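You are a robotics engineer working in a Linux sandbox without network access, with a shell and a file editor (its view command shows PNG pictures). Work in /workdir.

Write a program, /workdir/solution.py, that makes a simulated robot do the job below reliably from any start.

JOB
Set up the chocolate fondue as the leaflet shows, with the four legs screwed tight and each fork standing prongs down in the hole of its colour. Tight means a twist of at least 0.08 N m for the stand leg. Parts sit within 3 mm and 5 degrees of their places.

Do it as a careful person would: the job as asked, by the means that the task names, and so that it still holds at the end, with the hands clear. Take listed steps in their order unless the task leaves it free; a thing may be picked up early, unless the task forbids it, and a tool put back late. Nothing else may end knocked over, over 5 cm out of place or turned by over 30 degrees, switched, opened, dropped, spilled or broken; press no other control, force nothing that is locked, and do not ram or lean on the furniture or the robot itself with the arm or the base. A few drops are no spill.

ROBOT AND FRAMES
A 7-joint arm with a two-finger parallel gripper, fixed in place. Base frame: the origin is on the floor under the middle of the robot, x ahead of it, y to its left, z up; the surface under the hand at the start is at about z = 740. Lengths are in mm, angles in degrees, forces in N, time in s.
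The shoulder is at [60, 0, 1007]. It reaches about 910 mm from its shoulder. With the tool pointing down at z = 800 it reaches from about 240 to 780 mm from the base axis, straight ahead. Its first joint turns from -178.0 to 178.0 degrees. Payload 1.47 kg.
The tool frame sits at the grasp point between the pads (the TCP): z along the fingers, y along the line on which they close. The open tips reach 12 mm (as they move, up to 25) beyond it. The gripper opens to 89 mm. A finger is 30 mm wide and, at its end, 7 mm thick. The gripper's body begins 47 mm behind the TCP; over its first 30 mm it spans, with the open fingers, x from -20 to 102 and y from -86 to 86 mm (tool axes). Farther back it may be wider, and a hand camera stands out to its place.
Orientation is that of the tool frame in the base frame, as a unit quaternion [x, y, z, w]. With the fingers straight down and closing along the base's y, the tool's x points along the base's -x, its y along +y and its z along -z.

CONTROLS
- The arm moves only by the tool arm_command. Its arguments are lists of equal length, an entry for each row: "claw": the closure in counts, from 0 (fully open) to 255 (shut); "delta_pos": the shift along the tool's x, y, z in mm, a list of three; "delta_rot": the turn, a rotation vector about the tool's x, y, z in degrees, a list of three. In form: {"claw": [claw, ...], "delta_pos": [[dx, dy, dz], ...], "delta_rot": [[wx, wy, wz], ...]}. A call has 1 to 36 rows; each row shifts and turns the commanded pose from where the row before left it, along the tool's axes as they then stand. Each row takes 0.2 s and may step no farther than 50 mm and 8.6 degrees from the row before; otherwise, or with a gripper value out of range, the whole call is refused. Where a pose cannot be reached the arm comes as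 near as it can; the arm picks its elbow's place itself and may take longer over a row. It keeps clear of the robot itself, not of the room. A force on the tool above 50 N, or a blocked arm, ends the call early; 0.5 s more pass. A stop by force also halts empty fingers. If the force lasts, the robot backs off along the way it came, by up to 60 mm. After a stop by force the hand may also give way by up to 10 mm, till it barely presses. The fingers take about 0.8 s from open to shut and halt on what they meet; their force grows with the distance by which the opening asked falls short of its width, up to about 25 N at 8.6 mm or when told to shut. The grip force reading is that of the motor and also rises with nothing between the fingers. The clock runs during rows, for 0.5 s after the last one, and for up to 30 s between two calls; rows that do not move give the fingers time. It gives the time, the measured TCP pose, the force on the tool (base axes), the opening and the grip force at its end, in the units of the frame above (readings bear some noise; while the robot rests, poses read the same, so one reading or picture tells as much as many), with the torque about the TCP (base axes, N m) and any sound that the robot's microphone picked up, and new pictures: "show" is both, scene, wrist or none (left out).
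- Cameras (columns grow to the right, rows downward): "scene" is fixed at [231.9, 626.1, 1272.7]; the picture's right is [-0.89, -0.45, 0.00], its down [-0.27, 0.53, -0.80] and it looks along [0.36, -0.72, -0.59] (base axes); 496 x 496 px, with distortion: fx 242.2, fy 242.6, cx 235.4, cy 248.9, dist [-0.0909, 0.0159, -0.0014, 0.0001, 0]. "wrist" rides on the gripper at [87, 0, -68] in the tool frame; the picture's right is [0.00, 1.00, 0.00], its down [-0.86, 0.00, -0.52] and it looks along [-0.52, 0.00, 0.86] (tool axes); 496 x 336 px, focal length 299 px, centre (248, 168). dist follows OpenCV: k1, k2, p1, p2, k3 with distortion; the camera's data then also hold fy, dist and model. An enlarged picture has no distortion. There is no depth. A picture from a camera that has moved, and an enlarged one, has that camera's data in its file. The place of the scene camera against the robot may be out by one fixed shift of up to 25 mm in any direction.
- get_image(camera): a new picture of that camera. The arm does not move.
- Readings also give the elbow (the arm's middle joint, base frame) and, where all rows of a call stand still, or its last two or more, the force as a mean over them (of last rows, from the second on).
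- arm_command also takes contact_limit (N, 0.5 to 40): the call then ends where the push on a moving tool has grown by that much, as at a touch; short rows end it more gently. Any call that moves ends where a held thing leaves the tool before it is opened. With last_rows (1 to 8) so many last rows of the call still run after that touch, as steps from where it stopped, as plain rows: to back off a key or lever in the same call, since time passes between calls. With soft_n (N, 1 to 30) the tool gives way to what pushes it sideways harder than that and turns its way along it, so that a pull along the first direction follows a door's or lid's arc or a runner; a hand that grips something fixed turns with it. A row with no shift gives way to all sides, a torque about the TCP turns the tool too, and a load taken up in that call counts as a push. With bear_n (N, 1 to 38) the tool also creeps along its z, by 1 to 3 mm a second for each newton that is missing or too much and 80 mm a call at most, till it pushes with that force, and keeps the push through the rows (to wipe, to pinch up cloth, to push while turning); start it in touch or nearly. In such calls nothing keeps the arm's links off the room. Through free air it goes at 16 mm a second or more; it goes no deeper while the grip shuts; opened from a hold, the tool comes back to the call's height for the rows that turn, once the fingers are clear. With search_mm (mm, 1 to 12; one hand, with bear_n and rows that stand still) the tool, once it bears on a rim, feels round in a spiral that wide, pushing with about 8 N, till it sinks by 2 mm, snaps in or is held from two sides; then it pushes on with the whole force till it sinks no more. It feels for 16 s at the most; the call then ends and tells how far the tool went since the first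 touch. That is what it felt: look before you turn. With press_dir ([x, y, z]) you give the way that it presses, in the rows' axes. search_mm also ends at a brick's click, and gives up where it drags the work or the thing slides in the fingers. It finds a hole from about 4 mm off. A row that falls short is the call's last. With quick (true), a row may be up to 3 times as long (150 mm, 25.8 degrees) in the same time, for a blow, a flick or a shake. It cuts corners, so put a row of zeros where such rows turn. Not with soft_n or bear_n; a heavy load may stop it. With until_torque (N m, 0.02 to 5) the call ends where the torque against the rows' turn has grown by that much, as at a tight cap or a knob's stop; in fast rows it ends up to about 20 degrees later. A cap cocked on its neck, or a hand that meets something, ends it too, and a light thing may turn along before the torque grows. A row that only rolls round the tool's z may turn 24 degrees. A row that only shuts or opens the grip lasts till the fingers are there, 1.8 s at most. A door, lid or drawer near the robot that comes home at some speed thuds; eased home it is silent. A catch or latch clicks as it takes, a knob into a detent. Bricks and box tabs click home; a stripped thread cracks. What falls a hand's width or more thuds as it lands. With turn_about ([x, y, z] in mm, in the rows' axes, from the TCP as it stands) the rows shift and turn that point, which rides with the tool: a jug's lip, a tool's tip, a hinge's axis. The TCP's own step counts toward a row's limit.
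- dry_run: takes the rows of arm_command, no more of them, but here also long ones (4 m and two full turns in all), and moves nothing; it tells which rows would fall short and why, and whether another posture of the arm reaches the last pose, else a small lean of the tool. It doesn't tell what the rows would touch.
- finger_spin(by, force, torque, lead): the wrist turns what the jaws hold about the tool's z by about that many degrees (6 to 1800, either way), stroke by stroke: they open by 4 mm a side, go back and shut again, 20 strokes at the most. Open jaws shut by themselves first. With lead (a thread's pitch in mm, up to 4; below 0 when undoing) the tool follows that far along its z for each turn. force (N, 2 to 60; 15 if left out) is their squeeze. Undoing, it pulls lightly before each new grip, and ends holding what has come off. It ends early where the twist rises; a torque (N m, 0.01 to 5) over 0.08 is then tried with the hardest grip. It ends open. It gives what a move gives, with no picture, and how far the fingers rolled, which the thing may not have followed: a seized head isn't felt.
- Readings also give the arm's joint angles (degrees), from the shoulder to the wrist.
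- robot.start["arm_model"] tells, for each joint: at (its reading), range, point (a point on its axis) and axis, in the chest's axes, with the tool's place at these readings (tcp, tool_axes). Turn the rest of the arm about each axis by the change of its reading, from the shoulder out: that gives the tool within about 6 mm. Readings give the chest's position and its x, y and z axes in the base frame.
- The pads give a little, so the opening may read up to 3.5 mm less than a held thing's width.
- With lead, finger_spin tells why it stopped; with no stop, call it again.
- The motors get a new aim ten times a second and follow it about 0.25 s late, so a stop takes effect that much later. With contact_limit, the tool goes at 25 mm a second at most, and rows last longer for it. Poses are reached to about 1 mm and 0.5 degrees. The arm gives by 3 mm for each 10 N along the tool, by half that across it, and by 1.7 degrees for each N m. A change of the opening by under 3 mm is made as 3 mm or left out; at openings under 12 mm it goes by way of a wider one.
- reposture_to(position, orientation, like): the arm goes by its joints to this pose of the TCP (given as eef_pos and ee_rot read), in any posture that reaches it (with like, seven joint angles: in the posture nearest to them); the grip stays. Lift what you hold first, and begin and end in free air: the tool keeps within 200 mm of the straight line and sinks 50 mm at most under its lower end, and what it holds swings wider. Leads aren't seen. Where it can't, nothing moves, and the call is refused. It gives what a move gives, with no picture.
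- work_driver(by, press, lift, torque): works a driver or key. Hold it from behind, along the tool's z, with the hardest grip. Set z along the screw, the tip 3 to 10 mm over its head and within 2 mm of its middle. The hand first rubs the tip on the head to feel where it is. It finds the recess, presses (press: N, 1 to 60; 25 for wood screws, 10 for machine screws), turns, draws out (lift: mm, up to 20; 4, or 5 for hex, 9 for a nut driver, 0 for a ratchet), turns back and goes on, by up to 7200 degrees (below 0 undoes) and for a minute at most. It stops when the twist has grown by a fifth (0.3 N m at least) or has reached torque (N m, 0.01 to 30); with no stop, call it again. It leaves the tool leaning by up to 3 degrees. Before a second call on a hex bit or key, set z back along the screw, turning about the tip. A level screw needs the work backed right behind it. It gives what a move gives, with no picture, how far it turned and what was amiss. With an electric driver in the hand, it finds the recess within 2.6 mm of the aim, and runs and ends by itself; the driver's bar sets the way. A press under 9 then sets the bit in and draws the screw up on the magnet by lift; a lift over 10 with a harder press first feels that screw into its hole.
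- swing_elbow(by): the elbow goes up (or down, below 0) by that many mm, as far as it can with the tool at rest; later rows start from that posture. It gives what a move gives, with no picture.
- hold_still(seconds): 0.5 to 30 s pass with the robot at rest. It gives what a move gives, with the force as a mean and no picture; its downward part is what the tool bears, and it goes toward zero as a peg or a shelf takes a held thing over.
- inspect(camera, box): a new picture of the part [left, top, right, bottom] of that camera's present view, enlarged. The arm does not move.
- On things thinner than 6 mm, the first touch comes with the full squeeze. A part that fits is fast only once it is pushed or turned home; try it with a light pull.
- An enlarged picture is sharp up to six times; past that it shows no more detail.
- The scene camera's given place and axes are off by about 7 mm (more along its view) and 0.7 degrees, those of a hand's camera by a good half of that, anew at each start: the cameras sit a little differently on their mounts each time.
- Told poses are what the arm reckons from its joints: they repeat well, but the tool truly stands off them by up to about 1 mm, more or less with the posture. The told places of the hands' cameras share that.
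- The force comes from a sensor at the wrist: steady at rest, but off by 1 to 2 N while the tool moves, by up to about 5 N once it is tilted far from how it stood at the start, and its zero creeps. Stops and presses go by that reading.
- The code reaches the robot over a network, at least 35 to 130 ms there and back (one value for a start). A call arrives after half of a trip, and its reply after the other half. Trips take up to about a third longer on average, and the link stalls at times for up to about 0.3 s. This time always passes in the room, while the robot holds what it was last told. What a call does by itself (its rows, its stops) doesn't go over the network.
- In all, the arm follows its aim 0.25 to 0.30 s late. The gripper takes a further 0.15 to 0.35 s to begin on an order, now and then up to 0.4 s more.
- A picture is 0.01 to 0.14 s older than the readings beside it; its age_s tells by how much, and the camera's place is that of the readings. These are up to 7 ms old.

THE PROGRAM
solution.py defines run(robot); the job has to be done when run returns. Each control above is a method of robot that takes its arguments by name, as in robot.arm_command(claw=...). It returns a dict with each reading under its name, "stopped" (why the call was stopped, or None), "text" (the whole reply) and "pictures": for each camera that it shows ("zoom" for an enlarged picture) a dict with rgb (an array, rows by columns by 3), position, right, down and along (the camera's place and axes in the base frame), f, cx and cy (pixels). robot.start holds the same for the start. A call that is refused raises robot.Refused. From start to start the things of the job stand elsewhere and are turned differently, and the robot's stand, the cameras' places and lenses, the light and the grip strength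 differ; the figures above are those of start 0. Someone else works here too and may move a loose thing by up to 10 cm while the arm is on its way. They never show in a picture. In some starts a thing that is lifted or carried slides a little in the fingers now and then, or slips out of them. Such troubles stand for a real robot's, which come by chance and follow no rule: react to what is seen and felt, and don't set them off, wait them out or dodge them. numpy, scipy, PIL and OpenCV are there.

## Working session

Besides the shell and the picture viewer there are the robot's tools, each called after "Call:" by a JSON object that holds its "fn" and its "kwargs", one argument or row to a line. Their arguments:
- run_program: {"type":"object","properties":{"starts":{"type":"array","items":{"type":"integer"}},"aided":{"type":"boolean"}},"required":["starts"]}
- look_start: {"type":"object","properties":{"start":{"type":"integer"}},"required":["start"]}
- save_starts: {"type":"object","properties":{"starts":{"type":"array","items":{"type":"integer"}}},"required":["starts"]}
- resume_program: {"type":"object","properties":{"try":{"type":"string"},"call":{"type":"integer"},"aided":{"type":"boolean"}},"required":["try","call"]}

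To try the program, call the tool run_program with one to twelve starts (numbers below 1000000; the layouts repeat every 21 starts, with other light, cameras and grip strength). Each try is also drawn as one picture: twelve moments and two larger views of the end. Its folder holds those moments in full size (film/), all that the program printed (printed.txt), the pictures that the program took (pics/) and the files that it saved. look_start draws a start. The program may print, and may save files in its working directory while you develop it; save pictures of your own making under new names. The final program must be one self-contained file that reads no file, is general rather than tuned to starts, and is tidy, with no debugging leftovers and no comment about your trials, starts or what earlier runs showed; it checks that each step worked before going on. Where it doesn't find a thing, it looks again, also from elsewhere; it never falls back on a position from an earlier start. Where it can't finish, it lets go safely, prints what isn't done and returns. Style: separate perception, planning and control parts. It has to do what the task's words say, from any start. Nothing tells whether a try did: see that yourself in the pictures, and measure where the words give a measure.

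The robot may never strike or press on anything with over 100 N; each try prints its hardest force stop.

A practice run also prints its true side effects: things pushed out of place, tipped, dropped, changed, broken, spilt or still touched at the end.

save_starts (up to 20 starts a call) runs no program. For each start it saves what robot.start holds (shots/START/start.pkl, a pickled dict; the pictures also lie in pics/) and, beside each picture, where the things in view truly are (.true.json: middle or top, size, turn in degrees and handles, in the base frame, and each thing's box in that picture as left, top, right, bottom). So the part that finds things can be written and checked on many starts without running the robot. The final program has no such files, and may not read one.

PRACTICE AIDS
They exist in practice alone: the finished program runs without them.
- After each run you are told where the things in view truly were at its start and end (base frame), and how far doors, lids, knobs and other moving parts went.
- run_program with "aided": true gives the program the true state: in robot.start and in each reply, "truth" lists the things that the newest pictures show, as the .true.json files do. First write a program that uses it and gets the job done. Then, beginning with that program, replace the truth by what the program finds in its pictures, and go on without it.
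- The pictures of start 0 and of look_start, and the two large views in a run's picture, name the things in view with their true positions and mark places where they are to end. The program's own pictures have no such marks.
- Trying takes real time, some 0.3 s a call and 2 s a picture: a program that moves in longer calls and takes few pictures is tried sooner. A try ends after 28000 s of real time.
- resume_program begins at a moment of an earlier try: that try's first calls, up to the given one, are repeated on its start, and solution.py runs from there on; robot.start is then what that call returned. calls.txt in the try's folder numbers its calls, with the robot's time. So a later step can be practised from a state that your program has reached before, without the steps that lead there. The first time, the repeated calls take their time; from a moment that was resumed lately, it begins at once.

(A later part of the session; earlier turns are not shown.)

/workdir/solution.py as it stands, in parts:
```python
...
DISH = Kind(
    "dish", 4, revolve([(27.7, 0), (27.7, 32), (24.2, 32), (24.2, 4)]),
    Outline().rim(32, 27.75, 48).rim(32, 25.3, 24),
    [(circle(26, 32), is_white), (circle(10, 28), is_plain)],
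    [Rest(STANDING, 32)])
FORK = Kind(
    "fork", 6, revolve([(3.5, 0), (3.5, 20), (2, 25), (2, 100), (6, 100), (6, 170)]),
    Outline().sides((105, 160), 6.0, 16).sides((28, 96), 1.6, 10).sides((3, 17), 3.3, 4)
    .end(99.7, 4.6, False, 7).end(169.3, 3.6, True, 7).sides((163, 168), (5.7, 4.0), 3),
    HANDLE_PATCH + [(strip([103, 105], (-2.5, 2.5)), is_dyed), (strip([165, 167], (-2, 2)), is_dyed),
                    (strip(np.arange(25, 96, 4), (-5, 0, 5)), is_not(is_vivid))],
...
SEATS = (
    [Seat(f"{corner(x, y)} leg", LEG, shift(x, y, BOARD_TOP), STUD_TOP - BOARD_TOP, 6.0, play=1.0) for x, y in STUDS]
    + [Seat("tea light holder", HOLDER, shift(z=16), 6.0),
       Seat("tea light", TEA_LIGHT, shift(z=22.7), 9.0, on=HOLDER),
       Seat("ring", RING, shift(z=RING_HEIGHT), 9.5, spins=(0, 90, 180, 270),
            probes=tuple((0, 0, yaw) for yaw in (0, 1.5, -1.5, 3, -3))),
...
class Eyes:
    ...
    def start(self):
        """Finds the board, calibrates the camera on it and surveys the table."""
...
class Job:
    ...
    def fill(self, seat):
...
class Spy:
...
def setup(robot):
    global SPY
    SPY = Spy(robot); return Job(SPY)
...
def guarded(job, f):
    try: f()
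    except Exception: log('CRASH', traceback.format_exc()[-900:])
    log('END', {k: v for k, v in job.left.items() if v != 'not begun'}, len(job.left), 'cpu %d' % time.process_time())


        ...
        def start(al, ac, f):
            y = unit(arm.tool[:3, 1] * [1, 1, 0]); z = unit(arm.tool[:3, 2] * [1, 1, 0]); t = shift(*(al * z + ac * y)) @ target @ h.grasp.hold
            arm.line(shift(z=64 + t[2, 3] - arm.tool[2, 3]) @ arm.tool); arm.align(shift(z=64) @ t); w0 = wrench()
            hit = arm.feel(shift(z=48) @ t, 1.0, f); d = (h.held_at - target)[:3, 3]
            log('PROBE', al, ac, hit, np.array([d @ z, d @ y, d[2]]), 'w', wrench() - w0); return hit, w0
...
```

```bash
cd /workdir && cat src/50_hands.py src/60_job.py dev.py e4.py ksim.py
```

```text
# ======================================================================================
# Control: taking parts and putting them down
# ======================================================================================


class Hands:
    """Takes a part, carries it and puts it down."""

    TOUCH = 4.0         # the force, in N, that counts as a touch

    def __init__(self, arm, pilot, eyes):
        self.arm, self.pilot, self.eyes = arm, pilot, eyes
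        self.part, self.grasp, self.origin = None, None, None

    @property
    def scene(self):
        return self.eyes.scene

    @property
    def held_at(self):
        return self.arm.tool @ inverse(self.grasp.hold)

    def note_hold(self, at):
        self.part.at, self.grasp = at, replace(self.grasp, hold=inverse(at) @ self.arm.tool)

    def approach(self, part, plan):
        """Goes to where the plan's grasp begins and measures the part; whether the plan still fits."""
        planned = part.at
        self.arm.grip(plan.grasp.opening)
        self.pilot.go(backed(plan.grasp.entry(part.at), APPROACH), self.scene.obstacles(), plan.posture)
        if not self.eyes.locate(part, 6):
            raise Missing(part)
        return np.linalg.norm(apply(part.at, part.kind.box) - apply(planned, part.kind.box), axis=1).max() < 5

    def take(self, part, grasp):
        """Closes the fingers on a part that has been approached, and measures how they hold it."""
        arm, tool = self.arm, grasp.entry(part.at)
        arm.align(backed(tool, 40))
        if arm.feel(tool, 3, self.TOUCH + 1):
            raise Trouble(f"the fingers met something on their way to the {part.kind.name}")
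        arm.align(tool)
        arm.grip(0)
        self.part, self.grasp, self.origin = part, grasp, part.at
        self.check_grip()
        view = self.eyes.close_up(part.kind, self.held_at, 12)
        gripped = shift(z=part.at[2, 3] - self.held_at[2, 3]) @ self.held_at if grasp.skew[1, 2] else part.at
        self.note_hold(as_gripped(view, part.kind, gripped))

    def holds(self):
        return self.part is not None and -4.5 < self.arm.opening - self.grasp.width < 3

    def check_grip(self):
        if not self.holds():
            raise Trouble(f"the {self.part.kind.name} is not in the grip")

    def gauge(self):
        """Looks whether the held part has slid in the fingers."""
        view = self.eyes.close_up(self.part.kind, self.held_at, 18)
        self.check_grip()
        self.note_hold(in_hand(view, self.part.kind, self.held_at))

    def bring(self, targets, rise, planned=None):
        """Carries the held part to `rise` above the planned target or else the best other, and returns that one."""
        arm, planner = self.arm, Planner(self.scene, self.part)

        def choices():
            if planned is not None:
                yield planned
            options = sorted(planner.placings(self.grasp, arm.tool, targets, rise), key=lambda option: option[0])
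            yield from (target for _, target in options[:20])

        for target in choices():
            route = planner.carry(self.grasp, arm.tool, arm.joints, target, rise)
            if route:
                arm.follow(route)
                self.check_grip()
                return target
        raise Trouble(f"the {self.part.kind.name} can't be put down as it is held")

    def lower(self, target, free):
        """Lowers the held part, which is free down to this far above the target, till it bears; returns its height."""
        arm, tool = self.arm, target @ self.grasp.hold
        arm.align(shift(z=max(arm.tool[2, 3] - tool[2, 3], free)) @ tool)
        if not arm.feel(shift(z=free) @ tool, 2.0, self.TOUCH):
            arm.align(shift(z=free) @ tool)
            arm.feel(shift(z=-4) @ tool, 1.0 if free < 30 else 2.0, self.TOUCH)
        self.check_grip()
        return self.held_at[2, 3] - target[2, 3]

    def let_go(self):
        arm = self.arm
        arm.grip(self.grasp.width + RELEASE)
        self.part = self.grasp = None
        arm.line(backed(arm.tool, APPROACH))

    def put_down(self, targets, planned=None):
        """Puts the held part on the table."""
        part, target = self.part, self.bring(targets, TABLE_RISE, planned)
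        self.gauge()
        self.lower(target, 5)
        part.at = at_rest(part.kind, self.held_at)
        self.let_go()

    def insert(self, seat, planned):
        """Lowers the held part into its seat, and returns the pose that it is to have there."""
        scene, arm = self.scene, self.arm
        target = self.bring(seat.targets(scene), seat.rise, planned)
        turned = inverse(seat.place(scene)) @ target
        for along, yaw in seat.probes:
            self.gauge()
            if seat.kind is not FORK and not self.eyes.follow_board(self.part):
                raise Trouble("the board is not where it was")
            offset = along * unit(np.cross(arm.tool[:3, 1], Z))
            target = seat.place(scene) @ turned
            height = self.lower(shift(*offset) @ target @ turn(Z, yaw), seat.rise - 10)
            if height > seat.play:
                arm.settle_in(5, 4)
                self.check_grip()
                height = self.held_at[2, 3] - target[2, 3]
            if height < seat.play:
                return shift(z=-seat.drop) @ target
            arm.line(shift(z=seat.rise - height) @ arm.tool)
        raise Trouble(f"the {seat.name} does not go in")

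    def screw_down(self, place):
        """Screws the held leg, which stands on its stud, down till it is tight."""
        arm = self.arm
        arm.spin(360, 1.0, 0.16)
        for _ in range(5):
            arm.align(shift(*(place - arm.tool)[:2, 3]) @ frame(-Z, arm.tool[:3, 0], arm.tool[:3, 3]))
            arm.spin(1800, 1.0, 0.16)
            if arm.stopped:
                return
        raise Trouble("the leg does not get tight")


# ======================================================================================
# The job
# ======================================================================================


class Job:
    """Fills the seats in the leaflet's order, and recovers from what goes wrong."""

    ATTEMPTS = 6
    NEEDS = {TEA_LIGHT: [HOLDER], RING: [LEG, TEA_LIGHT], POT: [RING], LID: [POT]}

    def __init__(self, robot):
        self.arm = Arm(robot)
        self.pilot = Pilot(self.arm)
        self.eyes = Eyes(robot, self.arm, self.pilot)
        self.hands = Hands(self.arm, self.pilot, self.eyes)
        self.left = {seat.name: "not begun" for seat in SEATS}

    @property
    def scene(self):
        return self.eyes.scene

    def run(self):
        self.eyes.start()
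        for seat in SEATS:
            if not any(other.name in self.left for other in SEATS if other.kind in self.NEEDS.get(seat.kind, [])):
                self.fill(seat)
        self.pilot.rise(self.scene.obstacles())

    def fill(self, seat):
        for _ in range(self.ATTEMPTS):
            try:
                self.install(self.choose(seat), seat)
                del self.left[seat.name]
                return
            except Trouble as trouble:
                self.left[seat.name] = str(trouble)
                self.recover(trouble)

    def choose(self, seat):
        """The loose part that is to go into this seat."""
        for _ in range(2):
            parts = self.scene.loose(seat.kind)
            if seat.kind is FORK:
                parts = [fork for fork in [fork_for(seat.hole, parts, self.scene.hole_colours)] if fork]
            if parts:
                return min(parts, key=lambda part: (not upright(part.at), np.linalg.norm(part.middle - SHOULDER)))
            self.eyes.search(seat.kind)
        raise Trouble(f"no {seat.kind.name} was found")

    def install(self, part, seat):
        """Moves the part, by way of the table if need be, into its seat."""
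        hands = self.hands
        self.eyes.review(part)
        for _ in range(8):
            if part.kind is RING and not part.keyed:
                self.eyes.find_sockets(part)
            plan, ends = plan_move(self.scene, part, seat)
            if hands.approach(part, plan):
                hands.take(part, plan.grasp)
                if ends:
                    return self.seat(part, seat, plan.target)
                hands.put_down([plan.target], plan.target)
                part.moves += part.kind is not LEG or not upright(part.at)
                if not self.eyes.confirm(part):
                    raise Missing(part)
        raise Trouble(f"the {part.kind.name} can't be taken so that it goes in")

    def seat(self, part, seat, target):
        """Puts the held part into its seat, lets go and checks that it sits there."""
        place = self.hands.insert(seat, target)
        if part.kind is LEG:
            self.hands.screw_down(place)
        part.at, part.placed = place, True
        self.hands.let_go()
        if not self.eyes.check_seat(part, place):
            part.placed = False
            raise Trouble(f"the {seat.name} does not sit right")

    def recover(self, trouble):
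        """Frees the hand, and looks for a part that went missing."""
        arm, hands = self.arm, self.hands
        part = trouble.part if isinstance(trouble, Missing) else hands.part
        try:
            if hands.holds():
                hands.put_down(easy_places(self.scene, part), hands.origin if part.kind is FORK else None)
                part.moves += 1
                return
            near = None if part is None else hands.held_at[:3, 3] if hands.part else part.middle
            if hands.part:
                hands.let_go()
            if part is not None:
                self.scene.parts.remove(part)
                self.pilot.rise(self.scene.obstacles())
                self.eyes.search(part.kind, near)
        except Trouble:
            if hands.holds():
                raise
import pickle, time, os, traceback
np.set_printoptions(precision=1, suppress=True, linewidth=200)
LOG = open('log.txt', 'a')
class Spy:
    def __init__(s, robot):
        s.r = robot; s.start = robot.start; s.Refused = robot.Refused; s.n = 0; s.last = robot.start; s.truth = {}
    def __getattr__(s, name):
        def call(**k):
            s.n += 1
            try: rep = getattr(s.r, name)(**k)
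            except s.Refused as e:
                log('REFUSED', name, str(e)[:200]); raise
            if 'eef_pos' in rep: s.last = rep
            if 'truth' in rep: s.truth = rep['truth']
            st = rep.get('stopped')
            if name not in ('arm_command', 'get_image', 'inspect', 'hold_still', 'reposture_to') or (st and 'by as much' not in st) or 'bear_n' in k or 'sound' in rep['text']:
                log('   >', name, {a: b for a, b in k.items() if a not in ('claw', 'delta_pos', 'delta_rot', 'press_dir', 'like', 'orientation', 'position')}, '|', brief(rep))
            return rep
        return call
def brief(rep):
    skip = ('wrist_force', 'joints allow', 'clock', 'eef_pos', 'ee_rot', 'joint angles', 'elbow', 'chest', 'grasp_force')
    return ' ; '.join(l for l in rep['text'].split('\n') if l and not l.startswith(skip))[:520]
SPY = None
def log(*a):
    print('%4d %6.1f' % (SPY.n + BASE[0], SPY.last['clock']), *a, file=LOG, flush=True)
def six(t): return np.r_[t[:3, 3], rotation_vector(t)]
NV = [0]
def keep(view, tag, items=()):
    NV[0] += 1; f = 'v%03d_%s' % (NV[0], tag); st = dict(view.__dict__); st['fields'] = {}
    st['rgb'] = view.rgb.astype(np.uint8); del st['tone']; st['clear'] = view.clear > .5
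    pickle.dump(dict(view=st, items=[(n, t) for n, t in items], truth=SPY.truth), open(f + '.pkl', 'wb'))
    return f[:4]
LASTV = [None]
def true_near(p, r=25):
    c = [t for t in SPY.truth if np.linalg.norm(np.array(t['centre'][:2]) - p[:2]) < r and 'board' not in t['name']] if SPY.truth else []
    return ' '.join('T[%s %s y%s t%s]' % (t['name'][-6:], np.array(t['centre']) - p, t.get('yaw'), t.get('tilt')) for t in c)
KN = {k.name: k for k in KINDS}
BASE = [0]
def save_state(job, name):
    eyes = job.eyes; arm = eyes.arm; arm.rows([arm.tool], show='wrist'); S = eyes.scene
    pickle.dump(dict(mount=eyes.mount, claw=arm.claw, left=job.left, scene={**S.__dict__, 'parts': [{**p.__dict__, 'kind': p.kind.name} for p in S.parts]}), open('s%d.state' % (SPY.n + BASE[0]), 'wb'))
    log('STATE', name)
def load_state(job, run, call):
    eyes = job.eyes; d = pickle.load(open('/workdir/runs/%s/s%d.state' % (run, call), 'rb')); S = Scene.__new__(Scene); S.__dict__.update(d['scene']); parts = []
    for q in S.parts:
        p = Part.__new__(Part); p.__dict__.update(q); p.kind = KN[q['kind']]; parts.append(p)
    S.parts = parts; eyes.scene = S; eyes.mount = d['mount']; eyes.lens.mount(d['mount']); eyes.arm.claw = d['claw']; BASE[0] = call; job.left = d['left']
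def desc(pl):
    g = pl.grasp; z = g.hold[:3, 2]; t = pl.target @ g.hold
    return 'c%d w%d h%d ln%d sk%d cam%+d tilt%d' % (pl.cost, g.width, apply(g.hold, 25 * Z)[2], round(-np.degrees(np.arcsin(z[2]))), rotation_vector(g.skew)[0], np.sign(g.hold[2, 0]), angle_between(t[:3, 2], -Z))
def hook(cls, name, after=None, before=None):
    f = getattr(cls, name) if cls else globals()[name]
    def g(*a, **k):
        if before: before(*a, **k)
        r = f(*a, **k)
        if after: after(r, *a, **k)
        return r
    if cls: setattr(cls, name, g)
    else: globals()[name] = g
def yawd(a, b): i = 2 - 2 * upright(b); return wrap(heading(a[:3, i]) - heading(b[:3, i]))
hook(Eyes, 'take', lambda r, s, p: LASTV.__setitem__(0, r))
def _m(r, s, part, limit):
    at = part.at if r is None else r; v = LASTV[0]
    log('measure', part.kind.name, 'NO' if r is None else 'ok', '%.2f' % likeness([v], part.kind, at), apply(at, part.kind.middle), 'moved', (at - part.at)[:3, 3], '%.1f' % yawd(at, part.at), keep(v, 'loc', [(part.kind.name, at)]))
hook(Eyes, 'measure', _m)
hook(Eyes, 'view_from_above', lambda r, s, *a: log('above', r.eye, keep(r, 'above', [(p.kind.name, p.at) for p in s.scene.parts])) if s.scene else None)
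hook(Eyes, 'start', lambda r, s: log('board', six(s.scene.board), 'mount', six(s.mount), [(k.name, s.scene.lacks(k)) for k in KINDS if s.scene.lacks(k)]))
hook(Eyes, 'search', lambda r, s, kind, near=None: log('SEARCHED', kind.name, near, 'lacks', s.scene.lacks(kind)))
hook(Arm, 'reposture', lambda r, s, t, like: log('reposture', r, t[:3, 3], (s.joints - like).round()))
hook(None, 'plan_move', lambda r, sc, part, seat: log('plan', part.kind.name, desc(r[0]), 'END' if r[1] else 'table', r[0].posture.round(), 'cpu %d' % time.process_time()))
def _rel(v, a, b): return '%s %s' % (v.tool[:3, :3].T @ (apply(a, apply(inverse(b) @ v.tool, 15 * Z)) - apply(v.tool, 15 * Z)), v.tool[:3, :3].T @ rotation_vector(a @ inverse(b)))
hook(None, 'as_gripped', lambda r, v, k, at: log('gripped w%.1f' % v.opening, _rel(v, r, at), '%.2f' % score([v], k.outline, r, .8, least=.3), keep(v, 'grip', [(k.name, r)])))
hook(None, 'in_hand', lambda r, v, k, at: log('in_hand w%.1f' % v.opening, _rel(v, r, at), '%.2f %.2f' % (score([v], k.outline, at, .8, least=.3), score([v], k.outline, r, .8, least=.3)), keep(v, 'held', [(k.name, at), (k.name, r)]), true_near(apply(r, k.middle))))
hook(None, 'track_board', lambda r, v, b: log('track', 'LOST' if r is None else '%s %.2f s%.2f n%d' % ((r - b)[:2, 3], yawd(r, b), score([v], BOARD_SIGNS, r, 1.0, least=0), BOARD_SIGNS.in_picture(r, v)[3].sum()), keep(v, 'board', [('board', b if r is None else r)])))
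hook(None, 'ring_turn', lambda r, vs, at: log('ring_turn %.1f %.2f' % (wrap(heading(r[0][:3, 0]), 90), r[1]), keep(vs[-1], 'ring', [('ring', r[0])]), true_near(at[:3, 3])))
hook(None, 'on_seat', lambda r, vs, k, at: log('on_seat', k.name, (r[0] - at)[:3, 3], rotation_vector(r[0] @ inverse(at)), '%.2f' % r[1], [keep(v, 'seat', [(k.name, r[0])]) for v in vs], true_near(apply(at, k.middle), 8)))
hook(Hands, 'lower', lambda r, s, *a: log('lowered %.1f' % r, 'touch' if s.arm.stopped else 'FREE', s.arm.joints.round()))
_z = [0]
def _b(s, *a): _z[0] = s.tool
hook(Arm, 'settle_in', lambda r, s, *a: log('settled', (s.tool - _z[0])[:3, 3]), _b)
hook(Arm, 'spin', lambda r, s, *a: log('spun', (s.tool - _z[0])[:3, 3], s.joints.round()), _b)
def _tr(job, t):
    log('TROUBLE', t, '|', [f.name for f in traceback.extract_tb(t.__traceback__) if f.name != 'g'], job.arm.tool[:3, 3], 'w%.1f' % job.arm.opening)
    if not isinstance(t, Missing): keep(job.eyes.view(), 'trouble', [(p.kind.name, p.at) for p in job.scene.parts]); SPY.get_image(camera='scene')
hook(Job, 'recover', before=_tr)
hook(Job, 'fill', before=lambda j, seat: save_state(j, '==== ' + seat.name))
def setup(robot):
    global SPY
    SPY = Spy(robot); return Job(SPY)
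def number(): return int(os.getcwd().split('start')[-1].split('_')[0])
def guarded(job, f):
    try: f()
    except Exception: log('CRASH', traceback.format_exc()[-900:])
    log('END', {k: v for k, v in job.left.items() if v != 'not begun'}, len(job.left), 'cpu %d' % time.process_time())
def run(robot):
    job = setup(robot); n = number()
    want = {0: [LEG], 10: [LEG], 1: [HOLDER, TEA_LIGHT, DISH], 3: [HOLDER, TEA_LIGHT, DISH], 5: [HOLDER, TEA_LIGHT, DISH], 2: [FORK], 4: [FORK], 6: [FORK]}[n]
    def go():
        job.eyes.start()
        seats = [s for s in SEATS if s.kind in want]
        for s in seats[:1] if LEG in want else seats: job.fill(s)
    job.ATTEMPTS = 3
    guarded(job, go)
# kinematic dry run of the whole job on surveyed layouts
from t11 import *
import sol, traceback
class FakeArm(Arm):
    def __init__(s):
        s.tool=Pilot.HOME; s.joints=easiest_posture(s.tool); s.opening=FULL_OPENING; s.n=0; s.rep=0; s.stopped=None
    def rows(s,poses,**o):
        p=track(s.joints,steps(s.tool,poses[0],20,7)+poses[1:])
        if p is None: raise Trouble('untrackable')
        s.tool=poses[-1]; s.joints=p[-1]; s.n+=len(poses); return True
    def grip(s,o): s.opening=o
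    def reposture(s,t,like): s.tool=t; s.joints=like; s.rep+=1; return True
class FakeEyes:
    def locate(s,p,l): return True
def dry(i,kinds=None,verbose=False):
    S=scene_of(i); arm=FakeArm(); pilot=Pilot(arm); eyes=FakeEyes(); eyes.scene=S; line=''; t0=time.process_time()
    order=[0,4,2,3,5,1]; forks=sorted(S.loose(FORK),key=lambda p:apply(inverse(S.board),p.middle)[1])
    for seat in SEATS:
        c=S.loose(seat.kind)
        if seat.kind is FORK: c=[f for f,h in zip(forks,order) if h==seat.hole]
        if not c:
            S.parts.append(Part(seat.kind,seat.targets(S)[0],placed=True)); line+=' ?'; continue
        part=min(c,key=lambda p:np.linalg.norm(p.middle-SHOULDER)); line+=' '+(seat.kind.name[-3:] if seat.kind is not FORK else 'F%d'%seat.hole)
        try:
            if seat.kind is RING and (kinds is None or RING in kinds):
                L=low_views(S,part); line+='(%d)'%len(L)
                for t in L[:2]: pilot.go(t,S.obstacles())
            while kinds is None or seat.kind in kinds:
                plan,ends=plan_move(S,part,seat); g=plan.grasp; line+=':%d'%plan.cost+'w'*(seat.kind is DISH and g.width<20)
                if verbose: print(seat.name,desc(plan,part),plan.posture.round())
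                pilot.go(overhead(0.8*part.middle+0.2*S.board[:3,3],400),S.obstacles()); arm.grip(g.opening); pilot.go(backed(g.entry(part.at),APPROACH),S.obstacles(),plan.posture); arm.line(g.entry(part.at)); arm.grip(g.width)
                h=Hands(arm,pilot,eyes); h.part,h.grasp=part,g; r=arm.rep
                t=h.bring([plan.target],seat.rise if ends else TABLE_RISE,plan.target); line+='R'*(arm.rep>r); arm.line(t@g.hold)
                if verbose: print('   ',arm.joints.round(),apply(inverse(S.board),arm.tool[:3,3]),S.board[:3,:3].T@arm.tool[:3,2])
                arm.grip(g.width+RELEASE); arm.line(backed(arm.tool,APPROACH)); part.at=t
                if ends: pilot.go(overhead(S.board[:3,3],370),S.obstacles()); break
                part.moves+=not (part.kind is LEG and upright(t))
                if not upright(t): part.at=shift(*t[:2,3])@turn(Z,heading(t[:3,2]))@part.kind.rests[part.kind is FORK].pose
                if part.moves>3: raise Trouble('loop')
        except Trouble as e:
            line+='[%s]'%str(e)[-18:].upper(); arm.__init__()
            if verbose: traceback.print_exc()
        part.at=seat.targets(S)[0]@shift(z=-seat.drop); part.placed=True
    print(i,line,'rep',arm.rep,'rows',arm.n,'cpu %d'%(time.process_time()-t0),flush=True)
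if __name__=='__main__':
    ks=[KN[k] for k in os.environ['K'].split(',')] if 'K' in os.environ else None
    for i in map(int,sys.argv[1:]): dry(i,ks,'V' in os.environ)
```

```bash
cd /workdir && cat build.py lg.sh ed.py t11.py t13.py t21.py t12.py off.py sv.py
```

```text
import glob,sys
s=''.join(open(f).read() for f in sorted(glob.glob('/workdir/src/*.py'))).rstrip('\n')+'\n'
open('/workdir/sol.py','w').write(s)
if len(sys.argv)>1:
    for a in sys.argv[1:]:
        if a!='final': s+='\n\n'+open(f'/workdir/{a}.py').read()
    open('/workdir/solution.py','w').write(s)
#!/bin/bash
for d in "$@"; do echo "== $d"; sed -n '/board \[/,$p' runs/$d/log.txt | grep -v "${X:-reposture True\|above\|measure.* ok}" | sed 's/  */ /g; s/\[ /[/g' | cut -c1-${W:-260}; done
def sub(f,a,b):
    f=f if '/' in f else 'src/'+f
    s=open(f).read(); assert s.count(a)==1,(f,s.count(a),a); open(f,'w').write(s.replace(a,b))
def between(f,a,z,b):
    f=f if '/' in f else 'src/'+f
    s=open(f).read(); i=s.index(a); j=s.index(z,i+1) if z else len(s); open(f,'w').write(s[:i]+b+s[j:])
from off import *
import sys
cal=pickle.load(open('cal.pkl','rb')); F={**pickle.load(open('found0.pkl','rb')),**pickle.load(open('found10.pkl','rb'))}
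def scene_of(i):
    d=DS[i]; m,B=cal[d]; B=B.copy(); B[2,3]=TABLE; V=[loadv(f,m) for f in sorted(glob.glob(d+'/s?.pkl'))]; S=Scene(B)
    for f in FIXTURES: S.add_boxes(find_fixture(V,f,B),f.boxes)
    for k in KINDS:
        S.parts+=[Part(k,at) for s,at in F[d][k.name] if s>(.2 if k is LEG else .4) and (k is not LEG or S.is_open(apply(at,40*Z),22))][:k.count]
    for p in S.loose(FORK): S.parts.remove(p); S.add(p)
    return S
def desc(pl,part):
    if pl is None: return '-'
    g=pl.grasp; z=g.hold[:3,2]; t=(pl.target@g.hold)
    return 'c%d h%d ln%d rl%d sk%d cam%+d tilt%d'%(pl.cost,g.skew[1,3]*0+apply(g.hold,25*Z)[2],round(-np.degrees(np.arcsin(z[2]))),round(np.degrees(np.arctan2(z[1],z[0]))),rotation_vector(g.skew)[0],np.sign(g.hold[2,0]),angle_between(t[:3,2],-Z))
if __name__=='__main__':
  for i in range(int(sys.argv[1]),int(sys.argv[2])):
    S=scene_of(i); line=''
    for p in S.loose(LEG):
        t0=time.time(); P=Planner(S,p); G=grasps_for(p)
        pl=P.transfer(G,[t for at in resting_places(S,p,STANDING)[:3] for t in spun(at,ANY_SPIN[::2])],15,100); tag='S'
        if pl is None: tag='L'; pl=P.transfer(G,[t for at in resting_places(S,p,LEG.rests[0].pose,(180,120,240))[:4] for t in spun(at,(0,))],15)
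        line+=' |%d,%d %s %s %.0fs'%(np.linalg.norm((p.middle-SHOULDER)[:2]),wrap(heading(p.at[:3,2])-bearing_of(p.middle)),tag,desc(pl,p),time.time()-t0)
    print(i,line,flush=True)
from t11 import *
from collections import Counter
for a in sys.argv[1:]:
    i,j=map(int,a.split(':')); S=scene_of(i); p=S.loose(LEG)[j]; PP=Planner(S,p); G=grasps_for(p); C=Counter(); rows=[]
    for g in G:
        t=g.entry(p.at); b=hand_boxes(g.opening); q=postures(t)
        if lowest(t,b)<.8: C['low',g.width]+=1; continue
        if not len(q): C['ik',g.width]+=1; continue
        gs=[min(gap(PP.points,backed(t,l),b[k:k+1]) for l in (0,23,46,70)) for k in range(len(b))]
        z=g.hold[:3,2]
        rows.append((min(gs),int(np.argmin(gs)),int(g.cost),'h%d ln%d rl%d sk%d cam%+d'%(apply(g.hold,25*Z)[2],round(-np.degrees(np.arcsin(z[2]))),round(np.degrees(np.arctan2(z[1],z[0]))),rotation_vector(g.skew)[0],np.sign(g.hold[2,0])),q[:,3].max().round(),any(arm_is_clear(PP.points[::7],x) for x in q[::5]),gap(apply(p.at,LEG.surface),t,b).round(1)))
    print(a,len(G),C,len(rows),apply(inverse(S.board),p.middle))
    for r in sorted(rows,key=lambda r:-r[0])[:6]: print('  ',*r)
from t11 import *
for i in map(int,sys.argv[1:]):
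    S=scene_of(i); print(i,[(j,int(np.linalg.norm((p.middle-SHOULDER)[:2])),len(Planner(S,p).picks(grasps_for(p)))) for j,p in enumerate(S.loose(LEG))],flush=True)
from t11 import *
ims=[]
for a in sys.argv[1:]:
    i,j=map(int,a.split(':')); S=scene_of(i); p=S.loose(LEG)[j]; d=DS[i]; m,B=cal[d]
    V=[loadv(f,m) for f in sorted(glob.glob(d+'/[sc]?.pkl'))]; c=apply(inverse(B),p.middle)
    x,y=np.meshgrid(c[0]+np.arange(150,-150,-1.),c[1]+np.arange(150,-150,-1.),indexing='ij'); P=apply(B,np.dstack([x,y,0*x+10]))
    v=min([v for v in V if v.sees(v.project(p.middle[None]))[0]],key=lambda v:np.linalg.norm(v.eye[:2]-p.middle[:2]))
    im=(255*(sample(v.rgb,v.project(P))/255)**0.6).astype(np.uint8)[:,:,::-1].copy()
    def px(q): q=apply(inverse(B),q); return (int(150-(q[1]-c[1])),int(150-(q[0]-c[0])))
    for q in S.obstacles(p)[::9]: cv2.circle(im,px(q),0,(0,255,255),-1)
    cv2.arrowedLine(im,px(p.at[:3,3]),px(apply(p.at,80*Z)),(0,255,0),1)
    cv2.line(im,px(p.middle),px(p.middle+60*unit(SHOULDER-p.middle)),(0,0,255),1); cv2.putText(im,a+' %d,%d'%tuple(c[:2]),(2,12),0,.5,(255,255,255))
    PP=Planner(S,p); pk=PP.picks(grasps_for(p)); print(a,len(pk),[int(k[0]) for k in pk[:4]],len(resting_places(S,p,LEG.rests[0].pose,(180,120,240))))
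    ims.append(im)
tile(ims,5)
import pickle,glob,time,os
from sol import *
np.set_printoptions(precision=2,suppress=True,linewidth=170)
DS=[f'runs/008_start{i}' for i in range(10)]+[f'runs/009_start{i}' for i in range(10,20)]
def loadv(f,mount=None):
    p=pickle.load(open(f,'rb')); return View(p,mount,pose(p['tool'][1],p['tool'][0]),p['width'])
def truth(d): return pickle.load(open(d+'/truth.pkl','rb'))
def draw(view,items,gamma=0.7,sc=1):
    im=(255*(view.rgb/255)**gamma).astype(np.uint8)[:,:,::-1].copy()
    im[view.clear<.5]=(im[view.clear<.5]*[1,0.8,0.8]+[25,0,0]).clip(0,255)
    if sc!=1: im=cv2.resize(im,None,fx=sc,fy=sc,interpolation=cv2.INTER_CUBIC)
    for o,t in items:
        uv,n,s,seen=o.in_picture(t,view)
        for p in uv[seen]: cv2.circle(im,tuple(int(round(((x+.5)*sc-.5)*8)) for x in p),7,(0,255,0),-1,shift=3)
    return im
def tile(ims,cols,f='v/a.png'):
    h=max(i.shape[0] for i in ims);w=max(i.shape[1] for i in ims)
    M=np.zeros((-(-len(ims)//cols)*h,cols*w,3),np.uint8)
    for k,i in enumerate(ims): M[k//cols*h:k//cols*h+i.shape[0],k%cols*w:k%cols*w+i.shape[1]]=i
    cv2.imwrite(f,M)
def rims(V,c,rr,zz,n=6,thr=0.35):
    out=[]
    H=np.zeros((len(rr),len(zz)))
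    for i,r in enumerate(rr):
        o=Outline().rim(0,r,48); P=c@shift(z=zz); tot=0;cnt=0
        for v in V:
            uv,nr,sc,seen=o.in_picture(P,v)
            g=np.sqrt(np.mean((sample(v.tone,uv+nr)-sample(v.tone,uv-nr))**2,-1)); tot=tot+(np.sqrt(g)*seen).sum(-1); cnt=cnt+seen.sum(-1)
        H[i]=tot/np.maximum(cnt,1)
    pk=np.argwhere((H>=cv2.dilate(H,np.ones((7,7)))))
    pk=sorted(map(tuple,pk),key=lambda p:-H[p])[:n]
    return [(round(float(rr[i]),2),round(float(zz[j]),2),round(float(H[i,j]),2)) for i,j in pk]
KN={k.name:k for k in KINDS}
def kv(f):
    p=pickle.load(open(f,'rb')); v=View.__new__(View); v.__dict__.update(p['view']); v.rgb=v.rgb.astype(np.float32); v.tone=np.log(v.rgb+10); v.clear=v.clear.astype(np.float32); v.items=p['items']; v.truth=p['truth']; return v
def outline_of(n): return BOARD_MARKS if n=='board' else KN[n].outline
from off import *
import sys
cols,sc=int(sys.argv[1]),float(sys.argv[2]); ims=[]
for f in sys.argv[3:]:
    v=kv(f); im=draw(v,[] if os.environ.get('RAW') else [(outline_of(n),t) for n,t in v.items],sc=sc); cv2.putText(im,os.path.basename(f)[1:-4],(2,12),0,.45,(0,255,255)); ims.append(im)
tile(ims,cols)
```

```bash
cd /workdir && cat > e6.py <<'EOF'
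def run(robot):
    job = setup(robot)
    def go():
        job.eyes.start()
        for s in SEATS:
            job.fill(s)
            if s.name in job.left and s.kind not in (DISH, FORK): return
    job.ATTEMPTS = 2
    guarded(job, go)
EOF
python3 build.py dev e6 && python3 -c "import ast;ast.parse(open('solution.py').read())"
```

```text
(no output)
```

Call:
{"fn": "run_program", "kwargs": {
  "starts": [0,2,3],
  "aided": true
}}

```text
start 0: the program ran to its end; ended at 778 s after 340 calls; force stops 0; side effects: fondue leaflet is still touched; picture: runs/017_start0/film.png
truly, at the start (base frame, mm): fondue board middle [635.0, -20.0, 782.0], turned -90.0 degrees; tea light holder middle [471.0, 9.0, 748.0], turned 108.0 degrees; tea light middle [447.0, 95.0, 749.0], turned 156.0 degrees; pot ring middle [458.0, -300.0, 747.0], turned -59.0 degrees; fondue pot middle [665.0, -318.0, 771.0], turned 0.0 degrees; fondue pot lid middle [415.0, -127.0, 760.0], turned 171.0 degrees; dipping dish middle [371.0, 141.0, 756.0], turned 14.0 degrees; dipping dish middle [386.0, 432.0, 756.0], turned 86.0 degrees; dipping dish middle [492.0, 262.0, 756.0], turned -96.0 degrees; dipping dish middle [494.0, 344.0, 756.0], turned 156.0 degrees; fondue fork middle [656.0, 272.0, 764.0], turned -92.0 degrees; fondue fork middle [659.0, 386.0, 764.0], turned -92.0 degrees; fondue fork middle [653.0, 196.0, 764.0], turned -92.0 degrees; fondue fork middle [657.0, 310.0, 764.0], turned -92.0 degrees; fondue fork middle [654.0, 234.0, 764.0], turned -92.0 degrees; fondue fork middle [658.0, 348.0, 764.0], turned -92.0 degrees
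truly, at the end (base frame, mm): fondue board middle [634.0, -20.0, 782.0], turned -90.0 degrees; tea light holder middle [471.0, 9.0, 748.0], turned 108.0 degrees; tea light middle [447.0, 95.0, 749.0], turned 156.0 degrees; pot ring middle [458.0, -300.0, 747.0], turned -59.0 degrees; fondue pot middle [665.0, -318.0, 771.0], turned 0.0 degrees; fondue pot lid middle [415.0, -127.0, 760.0], turned 171.0 degrees; dipping dish middle [371.0, 141.0, 756.0], turned 14.0 degrees; dipping dish middle [386.0, 432.0, 756.0], turned 86.0 degrees; dipping dish middle [492.0, 262.0, 756.0], turned -96.0 degrees; dipping dish middle [494.0, 344.0, 756.0], turned 156.0 degrees; fondue fork middle [656.0, 272.0, 764.0], turned -92.0 degrees; fondue fork middle [659.0, 386.0, 764.0], turned -92.0 degrees; fondue fork middle [653.0, 196.0, 764.0], turned -92.0 degrees; fondue fork middle [657.0, 310.0, 764.0], turned -92.0 degrees; fondue fork middle [654.0, 234.0, 764.0], turned -92.0 degrees; fondue fork middle [658.0, 348.0, 764.0], turned -92.0 degrees

start 2: the program ran to its end; ended at 672 s after 287 calls; force stops 0; side effects: none; picture: runs/017_start2/film.png
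truly, at the start (base frame, mm): fondue board middle [654.0, 31.0, 782.0], turned -91.0 degrees; tea light holder middle [379.0, 26.0, 748.0], turned 50.0 degrees; tea light middle [493.0, 223.0, 749.0], turned 105.0 degrees; pot ring middle [404.0, -263.0, 747.0], turned -110.0 degrees; fondue pot middle [691.0, -259.0, 771.0], turned 130.0 degrees; fondue pot lid middle [423.0, -98.0, 760.0], turned -174.0 degrees; dipping dish middle [360.0, 358.0, 756.0], turned 139.0 degrees; dipping dish middle [469.0, 42.0, 756.0], turned -47.0 degrees; dipping dish middle [455.0, 302.0, 756.0], turned 165.0 degrees; dipping dish middle [428.0, 515.0, 756.0], turned -96.0 degrees; fondue fork middle [637.0, 354.0, 764.0], turned -84.0 degrees; fondue fork middle [626.0, 468.0, 764.0], turned -84.0 degrees; fondue fork middle [645.0, 278.0, 764.0], turned -84.0 degrees; fondue fork middle [634.0, 392.0, 764.0], turned -84.0 degrees; fondue fork middle [641.0, 316.0, 764.0], turned -84.0 degrees; fondue fork middle [630.0, 430.0, 764.0], turned -84.0 degrees
truly, at the end (base frame, mm): fondue board middle [654.0, 31.0, 782.0], turned -91.0 degrees; tea light holder middle [379.0, 26.0, 748.0], turned 50.0 degrees; tea light middle [493.0, 223.0, 749.0], turned 105.0 degrees; pot ring middle [404.0, -263.0, 747.0], turned -110.0 degrees; fondue pot middle [691.0, -259.0, 771.0], turned 130.0 degrees; fondue pot lid middle [423.0, -98.0, 760.0], turned -174.0 degrees; dipping dish middle [360.0, 358.0, 756.0], turned 139.0 degrees; dipping dish middle [469.0, 42.0, 756.0], turned -47.0 degrees; dipping dish middle [455.0, 302.0, 756.0], turned 165.0 degrees; dipping dish middle [428.0, 515.0, 756.0], turned -96.0 degrees; fondue fork middle [637.0, 354.0, 764.0], turned -84.0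 degrees; fondue fork middle [626.0, 468.0, 764.0], turned -84.0 degrees; fondue fork middle [645.0, 278.0, 764.0], turned -84.0 degrees; fondue fork middle [634.0, 392.0, 764.0], turned -84.0 degrees; fondue fork middle [641.0, 316.0, 764.0], turned -84.0 degrees; fondue fork middle [630.0, 430.0, 764.0], turned -84.0 degrees

start 3: the program ran to its end; ended at 851 s after 350 calls; force stops 0; side effects: none; picture: runs/017_start3/film.png
truly, at the start (base frame, mm): fondue board middle [633.0, 187.0, 782.0], turned -92.0 degrees; tea light holder middle [482.0, 188.0, 748.0], turned -167.0 degrees; tea light middle [375.0, 215.0, 749.0], turned -68.0 degrees; pot ring middle [407.0, -135.0, 747.0], turned 12.0 degrees; fondue pot middle [745.0, -117.0, 771.0], turned -65.0 degrees; fondue pot lid middle [443.0, 49.0, 760.0], turned -165.0 degrees; dipping dish middle [480.0, 310.0, 756.0], turned 143.0 degrees; dipping dish middle [383.0, 368.0, 756.0], turned 179.0 degrees; dipping dish middle [371.0, 485.0, 756.0], turned 168.0 degrees; dipping dish middle [693.0, 539.0, 756.0], turned 107.0 degrees; fondue fork middle [546.0, 499.0, 764.0], turned -79.0 degrees; fondue fork middle [524.0, 611.0, 764.0], turned -79.0 degrees; fondue fork middle [560.0, 425.0, 764.0], turned -79.0 degrees; fondue fork middle [538.0, 537.0, 764.0], turned -79.0 degrees; fondue fork middle [553.0, 462.0, 764.0], turned -79.0 degrees; fondue fork middle [531.0, 574.0, 764.0], turned -79.0 degrees
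truly, at the end (base frame, mm): fondue board middle [631.0, 187.0, 782.0], turned -92.0 degrees; tea light holder middle [482.0, 188.0, 748.0], turned -167.0 degrees; tea light middle [375.0, 215.0, 749.0], turned -68.0 degrees; pot ring middle [407.0, -135.0, 747.0], turned 12.0 degrees; fondue pot middle [745.0, -117.0, 771.0], turned -65.0 degrees; fondue pot lid middle [443.0, 49.0, 760.0], turned -165.0 degrees; dipping dish middle [480.0, 310.0, 756.0], turned 143.0 degrees; dipping dish middle [383.0, 368.0, 756.0], turned 179.0 degrees; dipping dish middle [371.0, 485.0, 756.0], turned 168.0 degrees; dipping dish middle [693.0, 539.0, 756.0], turned 107.0 degrees; fondue fork middle [546.0, 499.0, 764.0], turned -79.0 degrees; fondue fork middle [524.0, 611.0, 764.0], turned -79.0 degrees; fondue fork middle [560.0, 425.0, 764.0], turned -79.0 degrees; fondue fork middle [538.0, 537.0, 764.0], turned -79.0 degrees; fondue fork middle [553.0, 462.0, 764.0], turned -79.0 degrees; fondue fork middle [531.0, 574.0, 764.0], turned -79.0 degrees
```

```bash
cd /workdir && W=420 ./lg.sh 017_start0 | head -90
```

```text
== 017_start0
 72 139.3 board [635.1 -20.5 740. 0. 0. -0. ] mount [-1.9 0.6 4.1 0.4 0. -0.2] [('leg', 1)]
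 73 140.3 STATE ==== back left leg
 79 147.4 plan leg c55 w16 h62 ln10 sk0 cam+1 tilt80 table [-41. 52. 0. 61. 11. 75. 52.] cpu 41
 95 172.0 gripped w16.0 [-0.6 0.1 0.1] [-0. -0. -0.1] 0.32 v013
 98 179.2 in_hand w16.0 [-1.6 -0.9 0.3] [0. 0. 0.1] 0.20 0.27 v014 
 108 191.5 lowered -2.0 touch [14. 60. -43. 101. -32. 77. 135.]
 115 204.4 plan leg c2 w16 h46 ln90 sk0 cam+0 tilt0 END [-51. 8. 0. 122. -0. 50. -0.] cpu 43
 127 219.7 gripped w16.0 [-0.2 0.1 0. ] [0. 0. 0.] 0.54 v017
 130 226.3 in_hand w16.0 [-0. 0.5 -0.4] [0.1 -0. -0. ] 0.40 0.52 v018 
 131 226.3 track [-0.4 0.2] 0.01 s0.60 n280 v019
 141 238.9 lowered -1.5 touch [-12. 37. 18. 89. -13. 56. 10.]
 142 257.9 > finger_spin {'by': 360, 'lead': 1.0, 'torque': 0.16} | mean force: [-0.18, -0.28, -0.04] ; ft_torque: [0.05, -0.02, 0.0] ; gripper_width: 25.4 ; fingers rolled: 360.0 ; strokes: 3
 142 257.9 spun [-1.5 -0.4 -1.4] [20. 38. -24. 88. 17. 57. 172.]
 146 320.4 > finger_spin {'by': 1800, 'lead': 1.0, 'torque': 0.16} | mean force: [-0.16, -0.06, 0.11] ; ft_torque: [0.04, -0.02, 0.01] ; gripper_width: 25.4 ; fingers rolled: 900.0 ; strokes: 6
 146 320.4 spun [-0.1 0.6 -2.3] [25. 40. -30. 89. 23. 57. 170.]
 151 356.7 > finger_spin {'by': 1800, 'lead': 1.0, 'torque': 0.16} | mean force: [-0.1, -0.05, 0.12] ; ft_torque: [0.0, 0.02, 0.01] ; gripper_width: 25.4 ; fingers rolled: 183.0 ; strokes: 4 ; stopped: the twist at the wrist rose to the torque asked for
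 151 356.7 spun [-0.5 0.9 -0.6] [2. 36. -1. 89. 1. 55. 19.]
 158 363.8 track [-0.1 -0.5] 0.08 s0.60 n500 v020
 159 363.8 on_seat leg [0.3 0.6 -0.3] [-0.1 0.1 0. ] 0.55 ['v021', 'v022'] 
 160 365.2 STATE ==== back right leg
 164 370.1 plan leg c49 w16 h44 ln40 sk0 cam-1 tilt50 table [-29. 43. 2. 87. -57. 55. 114.] cpu 48
 181 398.7 gripped w16.0 [0.2 -1. 0.2] [-0.4 -0. 0.5] 0.56 v026
 184 405.1 in_hand w16.0 [0.2 0.2 0.1] [-0.5 -0. 0.6] 0.28 0.38 v027 
 194 417.1 lowered 0.0 touch [-82. 47. 19. 87. 21. 86. 37.]
 199 425.3 plan leg c1 w16 h46 ln90 sk0 cam+0 tilt0 END [-50. 8. -0. 122. 0. 50. 0.] cpu 50
 215 446.3 gripped w16.0 [0. -0.1 -0. ] [0. 0. 0.] 0.51 v030
 218 452.5 in_hand w16.0 [0. 0.7 -0.6] [0.4 0. 0. ] 0.33 0.54 v031 
 219 452.5 track [-0. 0.3] -0.03 s0.60 n255 v032
 228 464.4 lowered -1.3 touch [-30. 41. 33. 88. -25. 59. 9.]
 229 483.4 > finger_spin {'by': 360, 'lead': 1.0, 'torque': 0.16} | mean force: [-0.06, 0.16, 0.35] ; ft_torque: [-0.04, 0.0, 0.0] ; gripper_width: 25.4 ; fingers rolled: 360.0 ; strokes: 3
 229 483.4 spun [-0.9 -0.2 -1.2] [8. 38. -17. 88. 12. 57. 167.]
 232 544.8 > finger_spin {'by': 1800, 'lead': 1.0, 'torque': 0.16} | mean force: [-0.02, 0.06, 0.23] ; ft_torque: [0.01, 0.01, 0.0] ; gripper_width: 25.4 ; fingers rolled: 900.0 ; strokes: 6
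 232 544.8 spun [-0.7 0.2 -2.4] [17. 40. -30. 88. 22. 58. 162.]
 235 586.3 > finger_spin {'by': 1800, 'lead': 1.0, 'torque': 0.16} | mean force: [-0.04, 0.14, 0.19] ; ft_torque: [-0.01, -0.01, 0.0] ; gripper_width: 25.4 ; fingers rolled: 183.0 ; strokes: 5 ; stopped: the twist at the wrist rose to the torque asked for
 235 586.3 spun [-0.5 0.4 -0.6] [-6. 36. 1. 88. -0. 56. 3.]
 242 593.2 track [-0.5 -0.5] -0.07 s0.62 n492 v033
 243 593.2 on_seat leg [0.2 0.6 -0.2] [0. -0.1 0. ] 0.57 ['v034', 'v035'] 
 244 594.7 STATE ==== front left leg
 248 597.9 measure fork NO 0.10 [656.1 234.4 764. ] moved [0. 0. 0.] 0.0 v037
 253 603.0 plan leg c29 w16 h60 ln-20 sk0 cam-1 tilt17 table [-1. 52. -0. 65. -16. 53. -123.] cpu 54
 257 612.3 measure leg NO 0.12 [788.4 -68.9 749.6] moved [0. 0. 0.] 0.0 v041
 257 612.3 TROUBLE the leg is not where it was | ['fill', 'install', 'approach'] [784. -63.8 837.4] w28.1
 292 689.7 measure leg NO 0.16 [695.6 374.2 749.6] moved [0. 0. 0.] 0.0 v052
 295 692.5 measure leg NO 0.07 [663.8 394.3 749.6] moved [0. 0. 0.] 0.0 v053
 301 702.3 SEARCHED leg None lacks 0
 305 706.3 measure fork NO 0.19 [655.9 234.5 764. ] moved [0. 0. 0.] 0.0 v057
 307 706.3 measure leg NO 0.24 [763.1 -296.8 749.6] moved [0. 0. 0.] 0.0 v059
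 313 717.6 plan leg c29 w16 h60 ln-20 sk0 cam-1 tilt17 table [-2. 52. -0. 65. -16. 53. -123.] cpu 76
 319 733.3 measure leg NO 0.09 [788.5 -69. 749.6] moved [0. 0. 0.] 0.0 v062
 319 733.3 TROUBLE the leg is not where it was | ['fill', 'install', 'approach'] [782.8 -62.6 836.5] w28.1
 332 763.5 measure leg NO -0.01 [807.4 -92.8 779.8] moved [0. 0. 0.] 0.0 v065
 335 766.9 measure leg NO 0.00 [655.1 -210.4 749.6] moved [0. 0. 0.] 0.0 v066
 340 778.0 measure leg NO -0.04 [1134.3 145.7 749.6] moved [0. 0. 0.] 0.0 v067
 340 778.0 END {'front left leg': 'the leg is not where it was'} 17 cpu 81
```

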